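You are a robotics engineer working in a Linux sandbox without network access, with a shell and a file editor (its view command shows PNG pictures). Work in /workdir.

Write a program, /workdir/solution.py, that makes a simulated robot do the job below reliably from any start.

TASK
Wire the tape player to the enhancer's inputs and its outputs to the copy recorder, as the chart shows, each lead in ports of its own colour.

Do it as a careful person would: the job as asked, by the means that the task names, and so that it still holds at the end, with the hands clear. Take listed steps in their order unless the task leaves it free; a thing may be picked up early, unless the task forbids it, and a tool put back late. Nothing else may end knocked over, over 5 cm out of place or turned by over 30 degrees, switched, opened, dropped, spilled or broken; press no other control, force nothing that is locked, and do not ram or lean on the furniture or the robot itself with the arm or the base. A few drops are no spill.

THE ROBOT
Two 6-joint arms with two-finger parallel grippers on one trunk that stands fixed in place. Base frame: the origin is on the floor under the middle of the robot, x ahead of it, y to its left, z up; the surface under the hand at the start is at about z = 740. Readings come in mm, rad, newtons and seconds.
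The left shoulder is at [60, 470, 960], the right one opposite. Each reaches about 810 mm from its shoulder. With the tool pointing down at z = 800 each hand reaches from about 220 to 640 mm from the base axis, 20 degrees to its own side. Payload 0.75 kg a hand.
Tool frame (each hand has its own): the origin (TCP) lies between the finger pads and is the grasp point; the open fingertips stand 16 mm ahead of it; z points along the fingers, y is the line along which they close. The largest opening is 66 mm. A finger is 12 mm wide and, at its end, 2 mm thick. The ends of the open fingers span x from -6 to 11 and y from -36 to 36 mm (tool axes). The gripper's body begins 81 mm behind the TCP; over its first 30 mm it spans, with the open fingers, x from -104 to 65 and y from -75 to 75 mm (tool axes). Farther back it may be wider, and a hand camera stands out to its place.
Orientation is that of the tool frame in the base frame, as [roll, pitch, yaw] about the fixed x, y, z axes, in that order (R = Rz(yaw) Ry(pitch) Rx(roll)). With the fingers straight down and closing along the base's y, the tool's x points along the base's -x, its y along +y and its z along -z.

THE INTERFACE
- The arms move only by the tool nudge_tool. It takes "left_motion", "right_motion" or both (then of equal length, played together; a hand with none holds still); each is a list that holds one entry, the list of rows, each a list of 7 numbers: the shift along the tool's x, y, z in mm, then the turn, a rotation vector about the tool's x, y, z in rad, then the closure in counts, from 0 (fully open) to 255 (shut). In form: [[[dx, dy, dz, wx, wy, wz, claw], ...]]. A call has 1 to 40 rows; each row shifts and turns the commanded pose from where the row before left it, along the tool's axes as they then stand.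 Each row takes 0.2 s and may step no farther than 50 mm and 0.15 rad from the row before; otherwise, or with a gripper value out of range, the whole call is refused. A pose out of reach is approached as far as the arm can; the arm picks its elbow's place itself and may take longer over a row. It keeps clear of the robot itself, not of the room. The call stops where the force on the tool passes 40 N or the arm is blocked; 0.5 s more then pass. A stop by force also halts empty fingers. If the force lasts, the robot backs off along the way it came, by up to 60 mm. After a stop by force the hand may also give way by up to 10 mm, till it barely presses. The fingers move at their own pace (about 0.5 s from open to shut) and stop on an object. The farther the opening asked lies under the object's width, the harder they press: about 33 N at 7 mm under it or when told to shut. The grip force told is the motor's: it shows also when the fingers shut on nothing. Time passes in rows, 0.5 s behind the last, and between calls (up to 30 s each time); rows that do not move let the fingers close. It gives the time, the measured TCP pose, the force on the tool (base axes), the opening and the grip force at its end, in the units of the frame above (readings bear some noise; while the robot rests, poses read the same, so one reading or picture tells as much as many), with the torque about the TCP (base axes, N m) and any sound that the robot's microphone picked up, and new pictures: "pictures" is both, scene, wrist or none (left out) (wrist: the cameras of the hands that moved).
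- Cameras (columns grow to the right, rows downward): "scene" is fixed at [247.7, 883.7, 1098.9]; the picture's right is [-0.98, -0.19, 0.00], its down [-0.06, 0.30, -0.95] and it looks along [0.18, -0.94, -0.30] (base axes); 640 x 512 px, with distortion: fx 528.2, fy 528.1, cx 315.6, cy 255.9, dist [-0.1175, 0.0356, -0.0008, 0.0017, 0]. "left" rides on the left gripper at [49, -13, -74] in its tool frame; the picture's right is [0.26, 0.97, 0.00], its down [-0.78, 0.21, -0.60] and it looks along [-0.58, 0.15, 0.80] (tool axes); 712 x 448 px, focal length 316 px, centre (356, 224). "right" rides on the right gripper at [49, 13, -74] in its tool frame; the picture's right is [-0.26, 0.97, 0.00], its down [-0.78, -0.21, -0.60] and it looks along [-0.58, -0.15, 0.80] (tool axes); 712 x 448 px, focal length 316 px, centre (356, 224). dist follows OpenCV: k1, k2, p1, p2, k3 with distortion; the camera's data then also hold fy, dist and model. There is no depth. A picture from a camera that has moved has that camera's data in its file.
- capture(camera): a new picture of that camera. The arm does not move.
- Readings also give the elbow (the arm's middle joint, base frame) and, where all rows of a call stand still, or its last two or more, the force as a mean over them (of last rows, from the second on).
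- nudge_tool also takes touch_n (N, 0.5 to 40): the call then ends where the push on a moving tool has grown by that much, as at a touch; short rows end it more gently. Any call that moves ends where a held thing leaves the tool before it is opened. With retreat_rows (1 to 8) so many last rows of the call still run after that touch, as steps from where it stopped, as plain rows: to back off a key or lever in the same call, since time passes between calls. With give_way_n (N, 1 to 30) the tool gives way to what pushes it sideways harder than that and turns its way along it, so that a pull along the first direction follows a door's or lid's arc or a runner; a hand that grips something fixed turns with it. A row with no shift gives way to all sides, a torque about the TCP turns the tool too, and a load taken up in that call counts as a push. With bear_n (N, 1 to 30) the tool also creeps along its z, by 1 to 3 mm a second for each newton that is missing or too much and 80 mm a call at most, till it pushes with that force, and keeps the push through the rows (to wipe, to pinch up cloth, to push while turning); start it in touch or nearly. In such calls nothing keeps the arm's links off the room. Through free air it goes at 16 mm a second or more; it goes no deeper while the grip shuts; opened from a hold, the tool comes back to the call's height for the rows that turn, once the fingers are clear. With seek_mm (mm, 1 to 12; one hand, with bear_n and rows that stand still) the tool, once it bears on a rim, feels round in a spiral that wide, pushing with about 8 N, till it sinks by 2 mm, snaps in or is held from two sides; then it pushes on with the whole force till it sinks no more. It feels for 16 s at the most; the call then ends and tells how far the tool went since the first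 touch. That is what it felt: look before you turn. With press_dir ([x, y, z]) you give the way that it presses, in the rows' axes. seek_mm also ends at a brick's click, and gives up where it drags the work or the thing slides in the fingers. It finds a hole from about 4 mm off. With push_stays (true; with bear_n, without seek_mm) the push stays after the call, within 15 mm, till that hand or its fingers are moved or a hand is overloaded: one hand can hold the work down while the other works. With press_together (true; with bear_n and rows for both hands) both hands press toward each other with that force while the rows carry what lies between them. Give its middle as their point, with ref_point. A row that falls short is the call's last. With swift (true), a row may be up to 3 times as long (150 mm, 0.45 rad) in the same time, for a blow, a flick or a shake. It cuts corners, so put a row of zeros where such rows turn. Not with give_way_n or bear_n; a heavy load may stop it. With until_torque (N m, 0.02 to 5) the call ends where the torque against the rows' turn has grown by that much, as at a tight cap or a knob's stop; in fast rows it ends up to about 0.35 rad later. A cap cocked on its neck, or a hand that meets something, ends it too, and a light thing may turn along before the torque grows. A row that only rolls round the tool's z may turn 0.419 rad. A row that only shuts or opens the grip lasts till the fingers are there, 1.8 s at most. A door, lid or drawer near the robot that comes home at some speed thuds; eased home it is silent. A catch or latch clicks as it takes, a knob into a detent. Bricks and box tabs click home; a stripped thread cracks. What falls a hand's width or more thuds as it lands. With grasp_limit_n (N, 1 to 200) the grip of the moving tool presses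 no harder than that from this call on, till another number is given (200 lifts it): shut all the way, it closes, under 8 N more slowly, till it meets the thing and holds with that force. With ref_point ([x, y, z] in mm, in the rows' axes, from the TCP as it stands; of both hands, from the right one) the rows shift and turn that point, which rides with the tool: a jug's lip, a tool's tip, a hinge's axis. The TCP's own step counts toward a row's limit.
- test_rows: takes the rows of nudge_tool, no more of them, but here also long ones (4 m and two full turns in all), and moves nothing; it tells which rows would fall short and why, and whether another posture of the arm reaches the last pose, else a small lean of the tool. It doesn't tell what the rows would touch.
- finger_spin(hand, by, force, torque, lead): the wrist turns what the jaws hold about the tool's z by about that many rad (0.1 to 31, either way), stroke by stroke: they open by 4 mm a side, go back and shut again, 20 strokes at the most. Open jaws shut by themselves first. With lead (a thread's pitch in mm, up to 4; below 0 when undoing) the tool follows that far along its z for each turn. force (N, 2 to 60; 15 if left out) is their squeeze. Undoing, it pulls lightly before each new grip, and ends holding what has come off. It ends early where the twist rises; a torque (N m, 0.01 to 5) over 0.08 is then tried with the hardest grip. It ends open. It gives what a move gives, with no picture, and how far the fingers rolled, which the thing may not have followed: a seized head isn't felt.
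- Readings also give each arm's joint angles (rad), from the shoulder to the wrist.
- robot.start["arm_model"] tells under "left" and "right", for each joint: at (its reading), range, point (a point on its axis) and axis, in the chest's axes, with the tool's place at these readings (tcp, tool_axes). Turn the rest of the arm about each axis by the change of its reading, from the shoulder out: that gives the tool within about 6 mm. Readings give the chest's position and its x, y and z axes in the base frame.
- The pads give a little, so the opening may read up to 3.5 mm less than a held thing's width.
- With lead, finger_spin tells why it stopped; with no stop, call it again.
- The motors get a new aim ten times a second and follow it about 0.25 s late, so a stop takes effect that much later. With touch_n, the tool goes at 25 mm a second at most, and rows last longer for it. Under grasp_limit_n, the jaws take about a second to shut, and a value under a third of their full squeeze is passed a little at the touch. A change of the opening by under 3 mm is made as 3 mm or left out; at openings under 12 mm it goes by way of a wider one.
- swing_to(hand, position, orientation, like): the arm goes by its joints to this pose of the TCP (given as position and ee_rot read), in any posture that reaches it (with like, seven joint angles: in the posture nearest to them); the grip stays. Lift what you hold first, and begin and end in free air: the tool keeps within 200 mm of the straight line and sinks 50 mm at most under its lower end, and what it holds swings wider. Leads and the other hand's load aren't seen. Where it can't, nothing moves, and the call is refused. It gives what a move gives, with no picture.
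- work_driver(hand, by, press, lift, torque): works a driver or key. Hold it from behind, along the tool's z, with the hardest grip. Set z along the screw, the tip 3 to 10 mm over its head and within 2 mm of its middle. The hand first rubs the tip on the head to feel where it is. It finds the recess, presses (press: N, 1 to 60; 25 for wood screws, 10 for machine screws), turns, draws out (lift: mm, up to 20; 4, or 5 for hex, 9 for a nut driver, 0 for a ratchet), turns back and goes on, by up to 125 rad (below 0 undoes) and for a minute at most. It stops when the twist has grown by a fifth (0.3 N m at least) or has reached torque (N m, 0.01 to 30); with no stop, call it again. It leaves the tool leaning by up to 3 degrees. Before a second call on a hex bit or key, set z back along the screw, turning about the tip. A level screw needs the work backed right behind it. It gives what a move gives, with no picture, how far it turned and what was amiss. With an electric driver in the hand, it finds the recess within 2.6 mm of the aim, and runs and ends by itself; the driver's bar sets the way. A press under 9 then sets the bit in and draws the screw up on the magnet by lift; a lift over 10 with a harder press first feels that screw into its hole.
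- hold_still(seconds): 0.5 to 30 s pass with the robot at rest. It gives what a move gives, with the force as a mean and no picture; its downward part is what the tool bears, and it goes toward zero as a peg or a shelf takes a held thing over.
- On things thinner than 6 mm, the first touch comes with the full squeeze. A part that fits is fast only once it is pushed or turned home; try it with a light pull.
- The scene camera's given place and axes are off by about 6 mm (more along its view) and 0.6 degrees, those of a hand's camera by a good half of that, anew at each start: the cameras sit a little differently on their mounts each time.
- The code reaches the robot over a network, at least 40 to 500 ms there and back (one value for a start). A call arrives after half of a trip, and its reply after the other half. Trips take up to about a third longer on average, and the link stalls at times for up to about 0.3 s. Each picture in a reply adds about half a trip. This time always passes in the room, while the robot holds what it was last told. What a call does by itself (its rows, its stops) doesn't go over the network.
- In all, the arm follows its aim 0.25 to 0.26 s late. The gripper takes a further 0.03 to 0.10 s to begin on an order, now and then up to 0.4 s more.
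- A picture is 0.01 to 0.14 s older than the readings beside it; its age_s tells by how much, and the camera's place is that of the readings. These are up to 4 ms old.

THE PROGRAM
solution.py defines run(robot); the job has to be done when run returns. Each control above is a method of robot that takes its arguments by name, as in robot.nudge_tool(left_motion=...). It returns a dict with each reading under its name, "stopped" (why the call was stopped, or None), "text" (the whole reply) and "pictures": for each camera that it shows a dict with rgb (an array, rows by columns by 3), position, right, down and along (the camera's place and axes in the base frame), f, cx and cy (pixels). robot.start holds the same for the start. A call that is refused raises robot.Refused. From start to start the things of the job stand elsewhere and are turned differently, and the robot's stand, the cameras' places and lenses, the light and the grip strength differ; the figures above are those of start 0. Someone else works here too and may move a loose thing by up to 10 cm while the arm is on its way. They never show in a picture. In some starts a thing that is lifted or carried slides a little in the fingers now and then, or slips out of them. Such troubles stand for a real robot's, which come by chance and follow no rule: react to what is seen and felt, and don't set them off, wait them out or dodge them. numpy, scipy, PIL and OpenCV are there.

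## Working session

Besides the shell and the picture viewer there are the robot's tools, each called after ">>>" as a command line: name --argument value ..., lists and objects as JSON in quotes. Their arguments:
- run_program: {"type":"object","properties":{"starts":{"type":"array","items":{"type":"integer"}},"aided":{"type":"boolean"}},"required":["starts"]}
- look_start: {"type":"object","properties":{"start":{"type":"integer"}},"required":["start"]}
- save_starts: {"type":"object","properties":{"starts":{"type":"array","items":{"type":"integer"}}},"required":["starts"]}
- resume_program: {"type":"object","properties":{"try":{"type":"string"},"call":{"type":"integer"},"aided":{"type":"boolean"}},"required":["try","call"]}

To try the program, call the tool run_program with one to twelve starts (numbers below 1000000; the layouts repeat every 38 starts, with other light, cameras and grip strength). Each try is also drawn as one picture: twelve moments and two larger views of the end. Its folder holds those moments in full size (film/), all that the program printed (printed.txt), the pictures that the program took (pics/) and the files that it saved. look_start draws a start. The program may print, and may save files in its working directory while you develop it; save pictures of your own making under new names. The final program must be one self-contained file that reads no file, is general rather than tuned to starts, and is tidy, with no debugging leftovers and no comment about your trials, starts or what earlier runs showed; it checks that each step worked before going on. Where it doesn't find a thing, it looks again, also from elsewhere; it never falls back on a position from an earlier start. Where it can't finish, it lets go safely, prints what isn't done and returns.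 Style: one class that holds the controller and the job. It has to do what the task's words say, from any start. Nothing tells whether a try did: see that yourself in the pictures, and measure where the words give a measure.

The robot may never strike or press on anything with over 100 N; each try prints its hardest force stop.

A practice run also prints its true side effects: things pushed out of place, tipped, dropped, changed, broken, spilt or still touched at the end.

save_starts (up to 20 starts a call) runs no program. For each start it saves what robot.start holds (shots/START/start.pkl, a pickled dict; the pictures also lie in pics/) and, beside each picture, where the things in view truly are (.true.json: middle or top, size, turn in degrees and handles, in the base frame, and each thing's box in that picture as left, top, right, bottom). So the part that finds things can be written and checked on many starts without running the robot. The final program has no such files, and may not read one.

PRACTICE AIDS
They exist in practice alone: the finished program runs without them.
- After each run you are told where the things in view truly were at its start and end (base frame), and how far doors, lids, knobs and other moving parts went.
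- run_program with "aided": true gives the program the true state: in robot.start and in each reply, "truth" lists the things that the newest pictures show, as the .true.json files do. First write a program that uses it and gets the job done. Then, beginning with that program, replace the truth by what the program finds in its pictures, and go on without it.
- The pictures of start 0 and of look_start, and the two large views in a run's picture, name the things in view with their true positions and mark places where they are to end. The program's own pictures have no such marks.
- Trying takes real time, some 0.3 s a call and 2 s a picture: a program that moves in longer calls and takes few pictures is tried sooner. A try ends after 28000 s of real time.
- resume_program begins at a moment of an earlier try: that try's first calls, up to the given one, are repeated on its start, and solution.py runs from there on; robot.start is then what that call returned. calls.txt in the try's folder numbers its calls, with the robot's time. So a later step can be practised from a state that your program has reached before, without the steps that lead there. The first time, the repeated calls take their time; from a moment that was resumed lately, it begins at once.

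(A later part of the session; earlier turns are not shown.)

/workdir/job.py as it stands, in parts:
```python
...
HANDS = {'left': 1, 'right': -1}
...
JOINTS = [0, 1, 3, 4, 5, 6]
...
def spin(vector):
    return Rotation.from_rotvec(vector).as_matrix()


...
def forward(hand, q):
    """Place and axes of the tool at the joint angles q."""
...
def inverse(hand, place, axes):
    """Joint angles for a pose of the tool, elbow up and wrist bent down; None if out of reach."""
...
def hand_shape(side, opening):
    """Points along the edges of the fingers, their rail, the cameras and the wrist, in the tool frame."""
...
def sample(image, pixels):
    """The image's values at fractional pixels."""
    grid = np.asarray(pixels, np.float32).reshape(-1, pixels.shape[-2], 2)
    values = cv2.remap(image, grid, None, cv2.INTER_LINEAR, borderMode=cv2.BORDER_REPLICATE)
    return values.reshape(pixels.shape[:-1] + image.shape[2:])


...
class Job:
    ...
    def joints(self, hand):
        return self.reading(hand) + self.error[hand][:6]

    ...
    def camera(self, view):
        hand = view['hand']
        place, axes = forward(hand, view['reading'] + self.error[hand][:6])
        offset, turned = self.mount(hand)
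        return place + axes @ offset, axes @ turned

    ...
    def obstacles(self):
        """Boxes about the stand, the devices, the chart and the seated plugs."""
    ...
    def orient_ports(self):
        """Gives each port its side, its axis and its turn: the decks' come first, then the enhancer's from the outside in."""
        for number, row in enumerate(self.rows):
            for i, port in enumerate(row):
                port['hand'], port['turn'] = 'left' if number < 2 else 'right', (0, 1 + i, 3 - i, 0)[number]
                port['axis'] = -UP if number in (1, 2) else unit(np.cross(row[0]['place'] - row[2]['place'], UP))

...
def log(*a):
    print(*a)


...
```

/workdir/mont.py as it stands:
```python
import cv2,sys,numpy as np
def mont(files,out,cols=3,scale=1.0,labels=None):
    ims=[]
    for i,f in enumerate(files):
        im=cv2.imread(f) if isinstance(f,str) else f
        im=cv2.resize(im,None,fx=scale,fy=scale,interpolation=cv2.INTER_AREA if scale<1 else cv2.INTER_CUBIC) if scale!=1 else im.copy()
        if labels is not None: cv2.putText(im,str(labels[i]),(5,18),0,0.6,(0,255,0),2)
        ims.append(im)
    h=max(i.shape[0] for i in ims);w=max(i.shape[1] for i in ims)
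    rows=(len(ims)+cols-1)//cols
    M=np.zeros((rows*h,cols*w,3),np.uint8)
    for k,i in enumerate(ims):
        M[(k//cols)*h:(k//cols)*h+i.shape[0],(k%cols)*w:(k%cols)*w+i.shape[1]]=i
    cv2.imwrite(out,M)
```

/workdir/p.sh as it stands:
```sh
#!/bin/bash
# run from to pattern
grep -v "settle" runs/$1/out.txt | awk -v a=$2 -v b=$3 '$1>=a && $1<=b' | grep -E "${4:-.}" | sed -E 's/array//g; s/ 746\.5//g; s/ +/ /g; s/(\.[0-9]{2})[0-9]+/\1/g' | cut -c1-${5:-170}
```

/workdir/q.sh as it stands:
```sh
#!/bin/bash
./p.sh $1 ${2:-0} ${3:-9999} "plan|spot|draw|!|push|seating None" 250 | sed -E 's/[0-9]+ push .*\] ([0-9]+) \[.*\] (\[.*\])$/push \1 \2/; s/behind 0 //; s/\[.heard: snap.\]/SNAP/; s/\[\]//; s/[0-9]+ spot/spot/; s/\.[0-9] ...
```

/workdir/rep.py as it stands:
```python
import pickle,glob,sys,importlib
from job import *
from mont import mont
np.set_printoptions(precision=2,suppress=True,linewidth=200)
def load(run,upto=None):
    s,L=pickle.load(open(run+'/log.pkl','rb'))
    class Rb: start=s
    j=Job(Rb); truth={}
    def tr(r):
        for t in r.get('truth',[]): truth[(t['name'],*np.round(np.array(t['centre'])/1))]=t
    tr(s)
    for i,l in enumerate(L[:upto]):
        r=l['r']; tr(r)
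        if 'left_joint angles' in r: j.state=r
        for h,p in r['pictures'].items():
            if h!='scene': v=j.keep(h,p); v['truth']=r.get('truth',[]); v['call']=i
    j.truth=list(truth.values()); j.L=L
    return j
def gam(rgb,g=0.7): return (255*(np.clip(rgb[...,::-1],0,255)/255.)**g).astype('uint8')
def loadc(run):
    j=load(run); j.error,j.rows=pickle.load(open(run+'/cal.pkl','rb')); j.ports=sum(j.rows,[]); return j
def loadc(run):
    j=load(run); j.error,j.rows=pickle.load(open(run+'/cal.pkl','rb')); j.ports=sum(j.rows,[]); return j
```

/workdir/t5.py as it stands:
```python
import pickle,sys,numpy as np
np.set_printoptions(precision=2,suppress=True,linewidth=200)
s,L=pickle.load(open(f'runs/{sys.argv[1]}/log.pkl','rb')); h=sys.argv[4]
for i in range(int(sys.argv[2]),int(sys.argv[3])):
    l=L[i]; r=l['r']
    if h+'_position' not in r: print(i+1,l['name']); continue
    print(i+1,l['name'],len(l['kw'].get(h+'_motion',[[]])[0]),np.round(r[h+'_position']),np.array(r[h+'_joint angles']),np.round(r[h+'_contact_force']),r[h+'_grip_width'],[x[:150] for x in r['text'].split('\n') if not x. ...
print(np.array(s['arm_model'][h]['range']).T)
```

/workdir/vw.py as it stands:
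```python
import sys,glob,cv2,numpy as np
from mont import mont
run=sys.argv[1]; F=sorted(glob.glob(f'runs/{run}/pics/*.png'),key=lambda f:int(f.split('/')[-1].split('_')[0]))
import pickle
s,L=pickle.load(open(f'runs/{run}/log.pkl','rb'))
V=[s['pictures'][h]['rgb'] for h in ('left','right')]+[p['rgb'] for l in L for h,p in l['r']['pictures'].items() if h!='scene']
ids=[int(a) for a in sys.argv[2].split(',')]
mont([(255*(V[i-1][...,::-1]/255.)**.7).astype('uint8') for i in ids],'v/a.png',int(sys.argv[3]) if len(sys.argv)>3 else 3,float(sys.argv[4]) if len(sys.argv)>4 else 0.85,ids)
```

View /workdir/v/a.png

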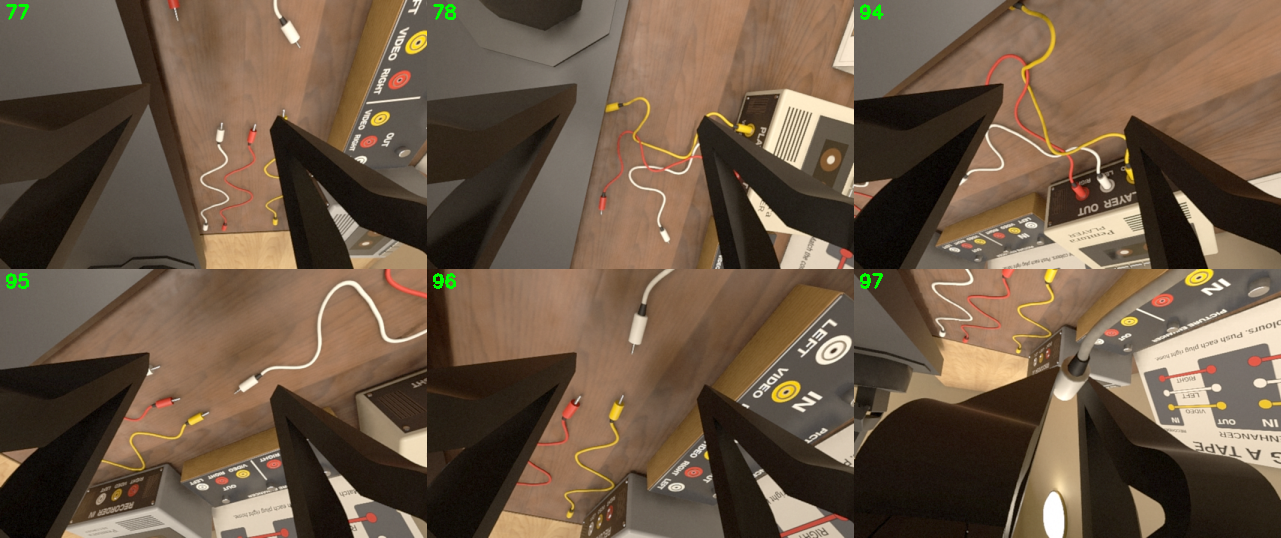

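```bash
cd /workdir && cp v/a.png v/b.png; python3 vw.py 027_start65 114,146,147,163,164,198 3 0.6; cp v/a.png v/c.png
```

```text
(no output)
```

View /workdir/v/c.png

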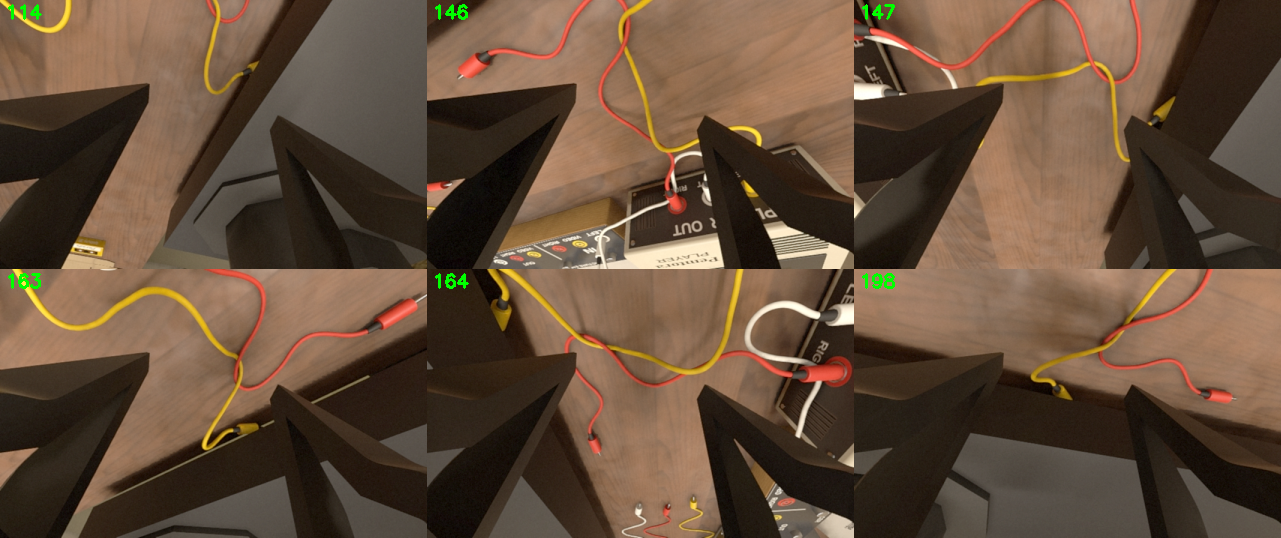

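```bash
cd /workdir && ./q.sh 027_start66 | grep "push.*push"; ./p.sh 027_start66 0 999 "push|hole|inspect|seating|plan" 150 | grep -A45 -m1 "plan left red enh.*direct" | cut -c1-140 | head -48
```

```text
89 left red deck [316. 372] 16 40 0 direct push 7 push 13 SNAP
234 left white enh [481 -30] 41 32 0 direct push 7 push 7 push 7 push 7 push 16 SNAP
316 left yellow enh [410 22] 14 37 0 direct push 7 push 7 push 7 push 7 push 19 SNAP
399 left red enh [346 11] 10 37 -7 direct push 7 push 19 push 7 push 7 push 22 SNAP
689 right red enh [ 398 -167 ] 16 37 0 direct push 7 push 7 push 7 push 7 push 13 SNAP
399 plan left red enh [346.2 11.7] 10.9 behind 0 37 -7 direct
410 inspect 96 [ 5.6 -0.5 13.8] [ 0.6 36.8] 0.79 11.5
410 seating (4.63, 30)
412 inspect 97 [ 5.5 -0.8 13.3] [-0. 35.1] 0.9 11.5
412 hole [-1. 0.2 0. ]
420 push [([-0.7, -1.3, 0.6]), -0.5, -0.4, -1.1] [-2. -2.7 -1.1] 7 [-2.7, 2.7, 9.7] []
422 seating (4.88, 30)
424 inspect 98 [ 6.1 -0.5 13.6] [ 0.3 37.5] 0.91 11.5
424 hole [-1.4 0.5 0. ]
434 push [([-0.3, -0.5, 0.7]), 0.7, -0.2, 3.7, 7.2, 7.4, 8.0, 6.9] [-1. -1.9 6.9] 19 [-7.5, 7.2, 23.5] []
436 seating (5.07, 30)
438 inspect 99 [ 5.9 -0.6 13.4] [-0.3 36.7] 0.94 11.5
438 hole [-0.5 -0.4 0. ]
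444 push [([-0.6, -2.1, -0.5]), -1.6, -0.7, -0.4] [-2.4 -2.5 -0.4] 7 [-4.8, 5.0, 11.5] []
446 seating (4.98, 30)
448 inspect 100 [ 6.1 -0.5 13.2] [ 0.2 36.9] 0.94 11.5
448 hole [0.2 0.5 0. ]
455 push [([-2.3, -0.9, -1.2]), -1.0, -1.9, -0.6] [-4. -1.8 -0.6] 7 [-5.5, 5.2, 11.3] []
457 seating (4.94, 30)
459 inspect 101 [ 5.7 -0.4 13.6] [-0.1 39.5] 0.92 11.5
459 hole [-0.4 0.8 0. ]
470 push [([-1. , -0.6, 0.1]), 3.2, 3.7, 7.9, 9.0, 8.7, 8.8, 11.8, 13.0] [-1. 0.1 13. ] 22 [10.8, -12.1, 18.7] ['heard: snap']
494 plan right yellow deck [ 493.3 -427.8 ] 34.0 behind 0 10 14 shift
518 plan right white deck [ 326.3 -508.1 ] 15.9 behind 0 40 0 direct
530 inspect 119 [ 3.3 -0. 13. ] [-1.1 40. ] 0.73 11.5
530 seating (6.74, -30)
532 inspect 120 [ 2.9 -0.4 13.8] [-1.8 39.5] 0.89 11.5
532 hole [-1.3 0.6 -0. ]
541 push [([ 1.5, -1.2, 2.4]), 3.9, 5.7, 8.3, 10.2, 11.5, 15.4] [ 1.2 -0.5 15.4] 16 [-16.2, -0.3, -1.8] ['heard: snap']
554 plan right yellow deck [ 447. -505.5 ] 11.1 behind 0 34 0 direct
565 inspect 127 [ 3.2 -0.2 13.7] [-1.5 33.1] 0.91 11.5
565 seating (6.89, -30)
567 inspect 128 [ 3.4 -0.1 13.4] [-1.4 33. ] 0.76 11.5
567 hole [-1. -0.6 0. ]
577 push [([1.3, 0.7, 4.1]), 5.1, 7.7, 9.6, 10.4, 13.6] [ 1.6 0.6 13.6] 13 [-13.6, 0.4, -0.9] ['heard: snap']
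592 plan right red deck [ 402.8 -512.6 ] 16.2 behind 0 34 0 direct
603 inspect 136 [ 1.6 -0.2 15.1] [-0.7 34.5] 0.88 11.5
603 seating (7.68, -20)
605 inspect 137 [ 1.9 -0.3 14.5] [-1.6 34.4] 0.75 11.5
605 hole [ 0.4 -1.3 0. ]
615 push [([-0. , 0.7, 3. ]), 2.6, 4.1, 6.7, 9.5, 11.1, 15.3] [-0.6 1.6 15.3] 16 [-16.2, 1.4, -2.5] ['heard: snap']
628 plan right white enh [ 288.4 -174.8 ] 16.2 behind 0 37 0 direct
640 inspect 144 [ 0.9 -0.7 16. ] [-0.4 36.5] 1.05 11.5
640 seating (7.95, 10)
642 inspect 145 [ 2.3 -0.4 14.8] [-1.4 38.1] 1.05 11.5
642 hole [-0.4 0.6 0. ]
```

```bash
cd /workdir && ./p.sh 027_start52 485 500 "" 260 | grep -v plugs; ./p.sh 027_start52 545 556 "" 260 | grep -v plugs;  ./p.sh 027_start62 135 200 "plan|!|down|shut|push|hole|insp|spot" 260; python3 t5.py 027_start52 490 494 right | head -4
```

```text
487 blocks [('yellow', ([ 406.7, -437.6, ]), 'red', ([ 500.5, -468.4, ]))]
487 plan right red deck [ 500.5 -468.4 ] 13.4 behind 0 40 14 shift
489 near 132 [(([ 1.4, -1.1, 0. ]), 5, 1.2, 0.0)]
493 ! ['stopped in row 4 (right hand): the force on the tool passed its limit at 42 N (the readings are from after the stop); the commanded pose is now the measured one']
494 down [-0. -2.6 16. ] [-7.9, 0.6, 7.1] [-0.7 -2.7 18.1] [-2.5, 0.3, -0.8]
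495 shut [ 0.5 -2.1 19.5] [0.4, 0.6, -0.4] width 0.2
499 check 133 1 [(0, 1), (0, 1), (1, 0)]
547 plan right red deck [ 501.2 -468.4 ] 23.4 behind 0 40 14 shift
549 near 147 [(([-0.1, -0.8, 0. ]), 5, 1.18, 0.0)]
554 ! ['stopped in row 4 (right hand): the force on the tool passed its limit at 42 N (the readings are from after the stop); the commanded pose is now the measured one']
555 down [ 0.8 -3.3 15.4] [-8.9, 1.0, 7.8] [ 0.3 -3.4 17.6] [-0.1, -0.1, 0.5]
556 shut [ 1.2 -3.3 18.1] [-0.1, 0.0, -0.4] width 0.0
138 plan left red deck [209.4 478.2] 3.7 behind 0 10 21 shift
145 ! ['stopped in row 4 (left hand): the force on the tool passed its limit at 40 N (the readings are from after the stop); the commanded pose is now the measured one']
146 down [0.5 1.3 2.4] [0.3, -1.7, 5.7] [-0.1 1.9 8.8] [0.2, 1.0, -2.7]
147 shut [0.5 1.1 9.4] [1.1, -0.3, -2.6] width 0.0
159 plan left red deck [206.4 477.5] -5.4 behind 98 15 10 shift
170 down [-0.4 -0.6 8.4] [0.8, 0.5, 3.5] [-1.8 -0.2 12.8] [2.6, -0.7, -3.7]
171 shut [-2.5 -0.1 13.6] [1.5, 0.3, -3.1] width 0.0
183 plan left red deck [207.1 477.1] -10.4 behind 108 15 -10 shift
192 down [-1.8 1.6 1.6] [-1.9, 0.1, 32.0] [-1.5 1.4 2. ] [0.2, -2.2, 12.9]
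193 shut [-2.5 1.5 1. ] [0.8, -1.4, 1.9] width 2.0
194 spot 16.31 [255. 459.5] 120 104 1
196 ! ['stopped in row 7 (left hand): the held thing left the tool; the commanded pose is now the measured one']
491 nudge_tool 5 [ 505. -442.  790.] [ 0.34  0.53  0.    2.04 -1.36  0.66  2.66] [-6. -1.  3.] 28.6 []
492 nudge_tool 5 [ 505. -444.  783.] [ 0.34  0.56  0.    2.04 -1.41  0.67  2.72] [-11.  -2.   9.] 28.0 []
493 nudge_tool 4 [ 506. -446.  778.] [ 0.34  0.57  0.    2.04 -1.45  0.68  2.8 ] [-8.  1.  7.] 27.2 ['stopped in row 4 (right hand): the force on the tool passed its limit at 42 N (the readings are from after the stop); the commanded pose is now the me']
494 nudge_tool 1 [ 505. -446.  780.] [ 0.34  0.56  0.    2.04 -1.43  0.68  2.77] [-2.  0. -1.] 28.1 []
```

```bash
cd /workdir && cat > t8.py <<'E'
import re,glob,numpy as np,collections
C=collections.defaultdict(list)
for f in sorted(glob.glob('runs/02[4-9]*/out.txt')):
    seq=''; row=[]
    for l in open(f):
        w=l.split()
        if len(w)<2: continue
        if w[1]=='plan': kind=w[4]; hand=w[2]; k=0; new=False
        if w[1]=='hole': new=True
        if w[1]=='push':
            k+=new; new=False
            if 'snap' in l:
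                C[kind,hand].append(k)
                if kind=='enh': row.append(hand[0]+str(k))
    print(f[5:8]+f[14:16],''.join(row),end=' | ')
print()
for k,v in C.items(): print(k,sorted(collections.Counter(v).items()))
E
python3 t8.py; cat > t9.py <<'E'
from rep import *
for run,call,hand,filled in (('027_start52',493,'right',[11]),('027_start62',145,'left',[]),('027_start62',170,'left',[]),('027_start62',192,'left',[])):
    j=loadc('runs/'+run); j.orient_ports()
    for i,p in enumerate(j.ports): p['filled']=i in filled
    j.state=j.L[call-1]['r']; q=j.joints(hand); place,axes=forward(hand,q); S=hand_shape(HANDS[hand],29); P=place+S@axes.T
    print(run,q,place)
    for k,(m,ax,h) in enumerate(j.obstacles()):
        b=np.abs((P-m)@ax)-h; d=np.linalg.norm(np.maximum(b,0),axis=1)+np.minimum(b.max(1),0)
        if d.min()<25: print('  box',k,round(d.min(),1),S[d.argmin()],P[d.argmin()])
    for p in j.ports:
        if p['filled']: print('  plug in tool',[(p['place']-t*p['axis']-place)@axes for t in (0,26,36)])
    print('  min x',P[P[:,0].argmin()],S[P[:,0].argmin()])
E
python3 t9.py
```

```text
02438  | 02439  | 02440  | 02441  | 02442  | 02443  | 02444  | 02445  | 02446  | 02448  | 02450  | 02454  | 02540  | 02649 l2l1l2r1r1 | 02652 l3l1r1r2r3 | 02653 l1l2l1r2r3r2 | 02655 l1l1l1r1r1r1 | 02656 l1l1l5r1r1r1 | 02657 l1l2r2r1r1r1 | 02658 l2l1r1r1r1 | 02659 l2l1l2r1r1r1 | 02660 l1l1r2r2r2 | 02677 l3r4r2r5r1r1 | 02678 l6l1l2r1r1r1 | 02688 l1l1r1r1r1r1 | 02749 l2l1l1r1r1r5 | 02752 l2l2l1r1r1r1 | 02758 l2l1l1r1r1r1 | 02760 l1l1r1r2r1 | 02761 l1l1r1r3 | 02762 l5l1l1r1r1r1 | 02763 l2l1l1r1r1r1 | 02764 l1l1l3r2r1r1 | 02765 l1l1r1r1r1 | 02766 l5l5l5r1r5r1 | 02767 l1r1r1r1 | 02768 l3l1l2r1r1r1 | 
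('[436.1', 'white') [(1, 1)]
('[354.8', 'red') [(1, 1)]
('[470.2', 'yellow') [(1, 1)]
('[423.4', 'white') [(5, 1)]
('[411.8', 'yellow') [(1, 1)]
('[339.4', 'red') [(1, 1)]
('[', 'yellow') [(1, 10), (2, 5), (3, 1), (4, 1), (5, 1)]
('[', 'red') [(1, 13), (2, 4), (3, 1)]
('[', 'white') [(1, 11), (2, 2), (3, 5), (6, 1)]
('[401.2', 'red') [(5, 1)]
('[370.9', 'yellow') [(1, 1)]
('[320.2', 'red') [(3, 1)]
('[450.2', 'yellow') [(1, 1)]
('[456.', 'white') [(1, 1)]
('[373.2', 'white') [(2, 1)]
('[420.6', 'yellow') [(1, 1)]
('[274.3', 'red') [(1, 1)]
('[354.8', 'yellow') [(1, 1)]
('[392.1', 'white') [(1, 1)]
('[395.6', 'white') [(1, 1)]
('[404.2', 'yellow') [(4, 1)]
('[276.1', 'red') [(1, 1)]
('[314.', 'white') [(1, 1)]
('[289.8', 'red') [(2, 1)]
('[406.2', 'yellow') [(1, 1)]
('[496.3', 'white') [(2, 1)]
('[357.2', 'white') [(2, 1)]
('[392.6', 'yellow') [(1, 1)]
('[294.8', 'red') [(1, 1)]
('[323.9', 'yellow') [(1, 1)]
('[264.1', 'red') [(1, 1)]
('[424.1', 'white') [(1, 1)]
('[354.8', 'white') [(1, 1)]
('[288.3', 'yellow') [(1, 1)]
('[270.7', 'red') [(2, 1)]
('[260.2', 'white') [(2, 1)]
('[289.2', 'red') [(1, 1)]
('[368.2', 'yellow') [(1, 1)]
('[293.7', 'yellow') [(1, 1)]
('[301.', 'white') [(1, 1)]
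('[275.7', 'red') [(1, 1)]
('[307.9', 'white') [(4, 1)]
('[333.9', 'yellow') [(4, 1)]
('[257.8', 'red') [(1, 1)]
('[258.3', 'white') [(2, 1)]
('[318.2', 'red') [(1, 1)]
('[287.2', 'yellow') [(1, 1)]
('[399.4', 'white') [(1, 1)]
('[337.4', 'yellow') [(1, 1)]
('[262.3', 'red') [(1, 1)]
('[376.', 'white') [(2, 1)]
('[318.4', 'yellow') [(1, 1)]
('[296.1', 'red') [(1, 1)]
('[276.5', 'white') [(1, 1)]
('[312.3', 'red') [(1, 1)]
('[381.1', 'yellow') [(1, 1)]
('[376.6', 'red') [(1, 1)]
('[364.6', 'yellow') [(1, 1)]
('[321.', 'white') [(2, 1)]
('[375.2', 'white') [(4, 1)]
('[291.2', 'yellow') [(1, 1)]
('[258.', 'red') [(1, 1)]
('[394.7', 'red') [(5, 1)]
('[395.3', 'yellow') [(1, 1)]
('[279.8', 'red') [(1, 1)]
('[335.8', 'yellow') [(1, 1)]
('[408.4', 'white') [(1, 1)]
('[387.9', 'white') [(1, 1)]
('[306.4', 'yellow') [(1, 1)]
('[239.3', 'red') [(1, 1)]
('[354.2', 'white') [(1, 1)]
('[286.8', 'red') [(1, 1)]
('[380.', 'yellow') [(2, 1)]
('[359.9', 'yellow') [(2, 1)]
('[411.7', 'white') [(1, 1)]
('[278.8', 'red') [(3, 1)]
('[348.1', 'white') [(1, 1)]
('[377.4', 'yellow') [(2, 1)]
('[243.4', 'red') [(1, 1)]
('[322.8', 'red') [(1, 1)]
('[405.4', 'yellow') [(1, 1)]
('[465.7', 'white') [(1, 1)]
('[488.7', 'white') [(1, 1)]
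('[424.8', 'yellow') [(1, 1)]
('[281.2', 'red') [(1, 1)]
('[392.', 'yellow') [(1, 1)]
('[339.4', 'white') [(1, 1)]
('[388.6', 'white') [(1, 1)]
('[342.6', 'yellow') [(1, 1)]
('[312.1', 'red') [(2, 1)]
('deck', 'left') [(1, 65), (2, 7)]
('enh', 'left') [(1, 36), (2, 14), (3, 4), (5, 5), (6, 1)]
('deck', 'right') [(1, 69), (2, 2), (3, 1)]
('enh', 'right') [(1, 57), (2, 10), (3, 3), (4, 1), (5, 3)]
027_start52 [ 0.3   0.56  2.05 -1.38  0.69  2.76] [ 494.8  -465.68  777.28]
  box 6 13.9 [ 20.  76. -75.] [ 525.1  -382.49  840.22]
  box 8 -1.3 [ 22.   31.5 -20.6] [ 510.25 -426.12  787.13]
  plug in tool [array([12.37, 54.87, -7.24]), array([ 15.6 ,  31.81, -18.81]), array([ 16.84,  22.94, -23.26])]
  min x [ 362.41 -337.95  913.6 ] [  30.  -30. -225.]
027_start62 [ 0.06  0.27  2.56 -0.15  0.71  1.89] [212.99 480.39 763.42]
  box 0 9.3 [-25.   41.5 -45. ] [189.34 493.35 823.8 ]
  min x [169.2  479.73 862.84] [-20.  76. -75.]
027_start62 [0.31 0.22 2.54 0.19 0.69 2.79] [221.21 392.19 772.87]
  box 0 15.8 [-25.   41.5 -45. ] [195.82 369.16 829.41]
  min x [144.19 429.27 897.45] [-115.   24.  -95.]
027_start62 [ 0.61  0.28  2.51 -0.2   0.66 -2.77] [227.79 383.02 761.98]
  box 0 10.7 [-20.  76. -75.] [190.7  302.66 824.96]
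  min x [130.5  378.46 877.48] [-115.   24.  -95.]
```

```bash
cd /workdir && cat > t10.py <<'E'
from rep import *
ims=[]
for run,n in (('027_start62',0),('027_start65',0),('027_start61',0),('027_start67',0)):
    s,L=pickle.load(open('runs/'+run+'/log.pkl','rb'))
    j=load('runs/'+run,66); j.error,j.rows=pickle.load(open('runs/'+run+'/cal.pkl','rb')); j.ports=sum(j.rows,[])
    print(run,j.ports[1]['place'],j.ports[10]['place'])
    V=[v for v in j.views if v['hand']=='left'][-3:-1]+[v for v in j.views if v['hand']=='right'][-3:-1]
    row=[]
    for v in V:
        o,ax=j.camera(v); side=HANDS[v['hand']]; y0=o[1]-side*60
        G=np.dstack([np.indices((140,280)).transpose(1,2,0)+[120,y0-140],np.full((140,280),833)])
        loc=(G-o)@ax; im=gam(sample(v['rgb'],loc[...,:2]/loc[...,2:]*v['focal']+v['centre']),0.5).copy()
        im[60,::6]=(0,255,0); im[80,::6]=(0,0,255); im=im[::-1].copy(); cv2.putText(im,str(np.int32(o)),(2,12),0,0.4,(255,255,0),1)
        row.append(im)
    ims.append(np.hstack(row))
cv2.imwrite('v/a.png',np.vstack(ims))
E
python3 t10.py
```

```text
027_start62 [448.46 314.55 790.06] [ 442.3  -284.34  790.12]
027_start65 [450.2  306.38 790.41] [ 443.24 -297.34  789.6 ]
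027_start61 [436.25 149.24 790.25] [ 445.55 -447.59  789.91]
027_start67 [543.21 198.83 789.81] [ 534.54 -379.8   790.37]
```

View /workdir/v/a.png

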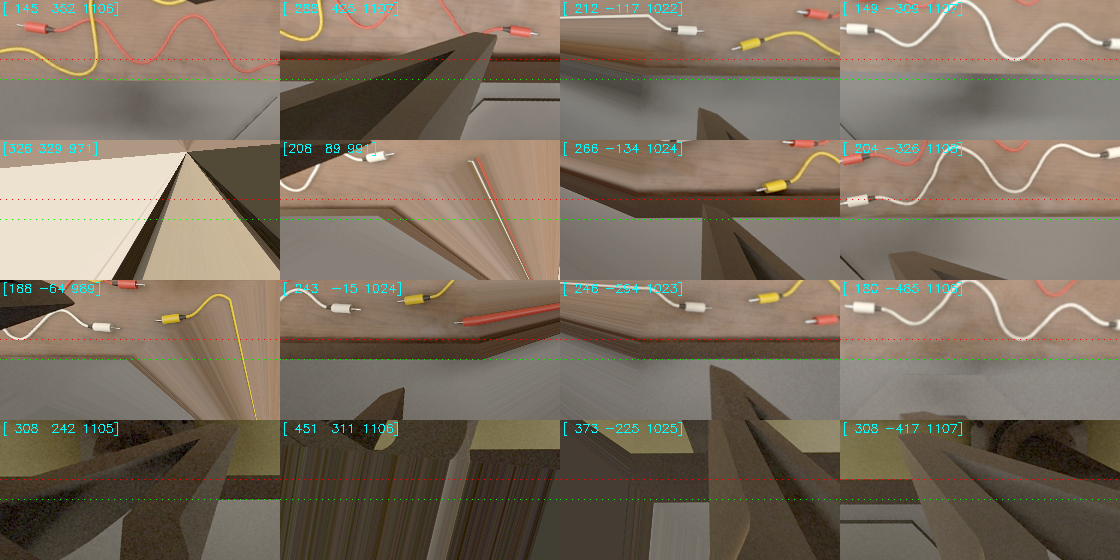

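```bash
cd /workdir && cat > t11.py <<'E'
from rep import *
for d in sorted(glob.glob('runs/027*')):
    s,L=pickle.load(open(d+'/log.pkl','rb')); cmd={}; ev=[]; Q=[]
    for i,l in enumerate(L):
        r=l['r']; kw=l['kw']
        if l['name']=='swing_to': h=kw['hand']; cmd[h]=np.array(kw['position']),Rotation.from_euler('xyz',kw['orientation']).as_matrix()
        elif l['name']=='nudge_tool':
            h='left' if 'left_motion' in kw else 'right'; p,R=cmd[h]
            for row in kw[h+'_motion'][0]: p=p+R@row[:3]; R=R@spin(row[3:6])
            q=np.array(r[h+'_joint angles'])[JOINTS]
            if 'now the measured' in r['text']: p,R=forward(h,q); ev.append(f'{i+1}reset')
            cmd[h]=p,R; qc=inverse(h,p,R)
            dev=np.abs((q-qc+np.pi)%(2*np.pi)-np.pi).max() if qc is not None else 9
            Q.append(np.r_[q,dev])
            if dev>0.12: ev.append(f'{i+1}:{dev:.2f}(e{q[2]:.1f} r{q[3]:.1f} w{q[4]:.1f})')
    Q=np.array(Q); print(d[-2:],'elbow',Q[:,2].max(),(Q[:,2]>2.7).sum(),'roll',np.abs(Q[:,3]).max(),(np.abs(Q[:,3])>1.9).sum(),'wrist',Q[:,4].min(),'dev99 %.3f'%np.percentile(Q[:,6],99),len(ev),' '.join(ev[:5]))
E
python3 t11.py
```

```text
49 elbow 2.484 0 roll 2.285 1 wrist 0.386 dev99 0.061 0 
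52 elbow 2.435 0 roll 2.473 2 wrist 0.365 dev99 0.057 2 493reset 554reset
58 elbow 2.395 0 roll 2.208 1 wrist 0.36 dev99 0.059 0 
60 elbow 2.33 0 roll 2.334 1 wrist 0.372 dev99 0.067 1 67:9.00(e0.4 r0.1 w1.4)
61 elbow 3.096 14 roll 3.065 54 wrist 0.325 dev99 3.125 89 599:9.00(e3.0 r2.1 w0.3) 601:2.64(e3.1 r1.9 w0.3) 603:1.08(e3.1 r1.9 w0.3) 604:2.86(e2.8 r2.2 w0.7) 606:3.04(e2.7 r2.3 w0.6)
62 elbow 2.628 0 roll 1.894 0 wrist 0.398 dev99 0.060 2 145reset 196reset
63 elbow 2.381 0 roll 2.009 1 wrist 0.394 dev99 0.046 0 
64 elbow 2.793 1 roll 2.075 2 wrist 0.386 dev99 0.044 0 
65 elbow 2.656 0 roll 1.948 3 wrist 0.349 dev99 0.065 0 
66 elbow 2.559 0 roll 2.354 1 wrist 0.326 dev99 0.052 0 
67 elbow 2.327 0 roll 2.395 1 wrist 0.304 dev99 9.000 18 516:9.00(e0.4 r-0.0 w1.7) 562:9.00(e0.4 r-0.0 w1.7) 625:9.00(e0.4 r-0.0 w1.7) 1363:9.00(e0.3 r-0.0 w1.8) 1407:9.00(e0.3 r-0.0 w1.8)
68 elbow 2.66 0 roll 2.032 1 wrist 0.401 dev99 0.049 0 
```

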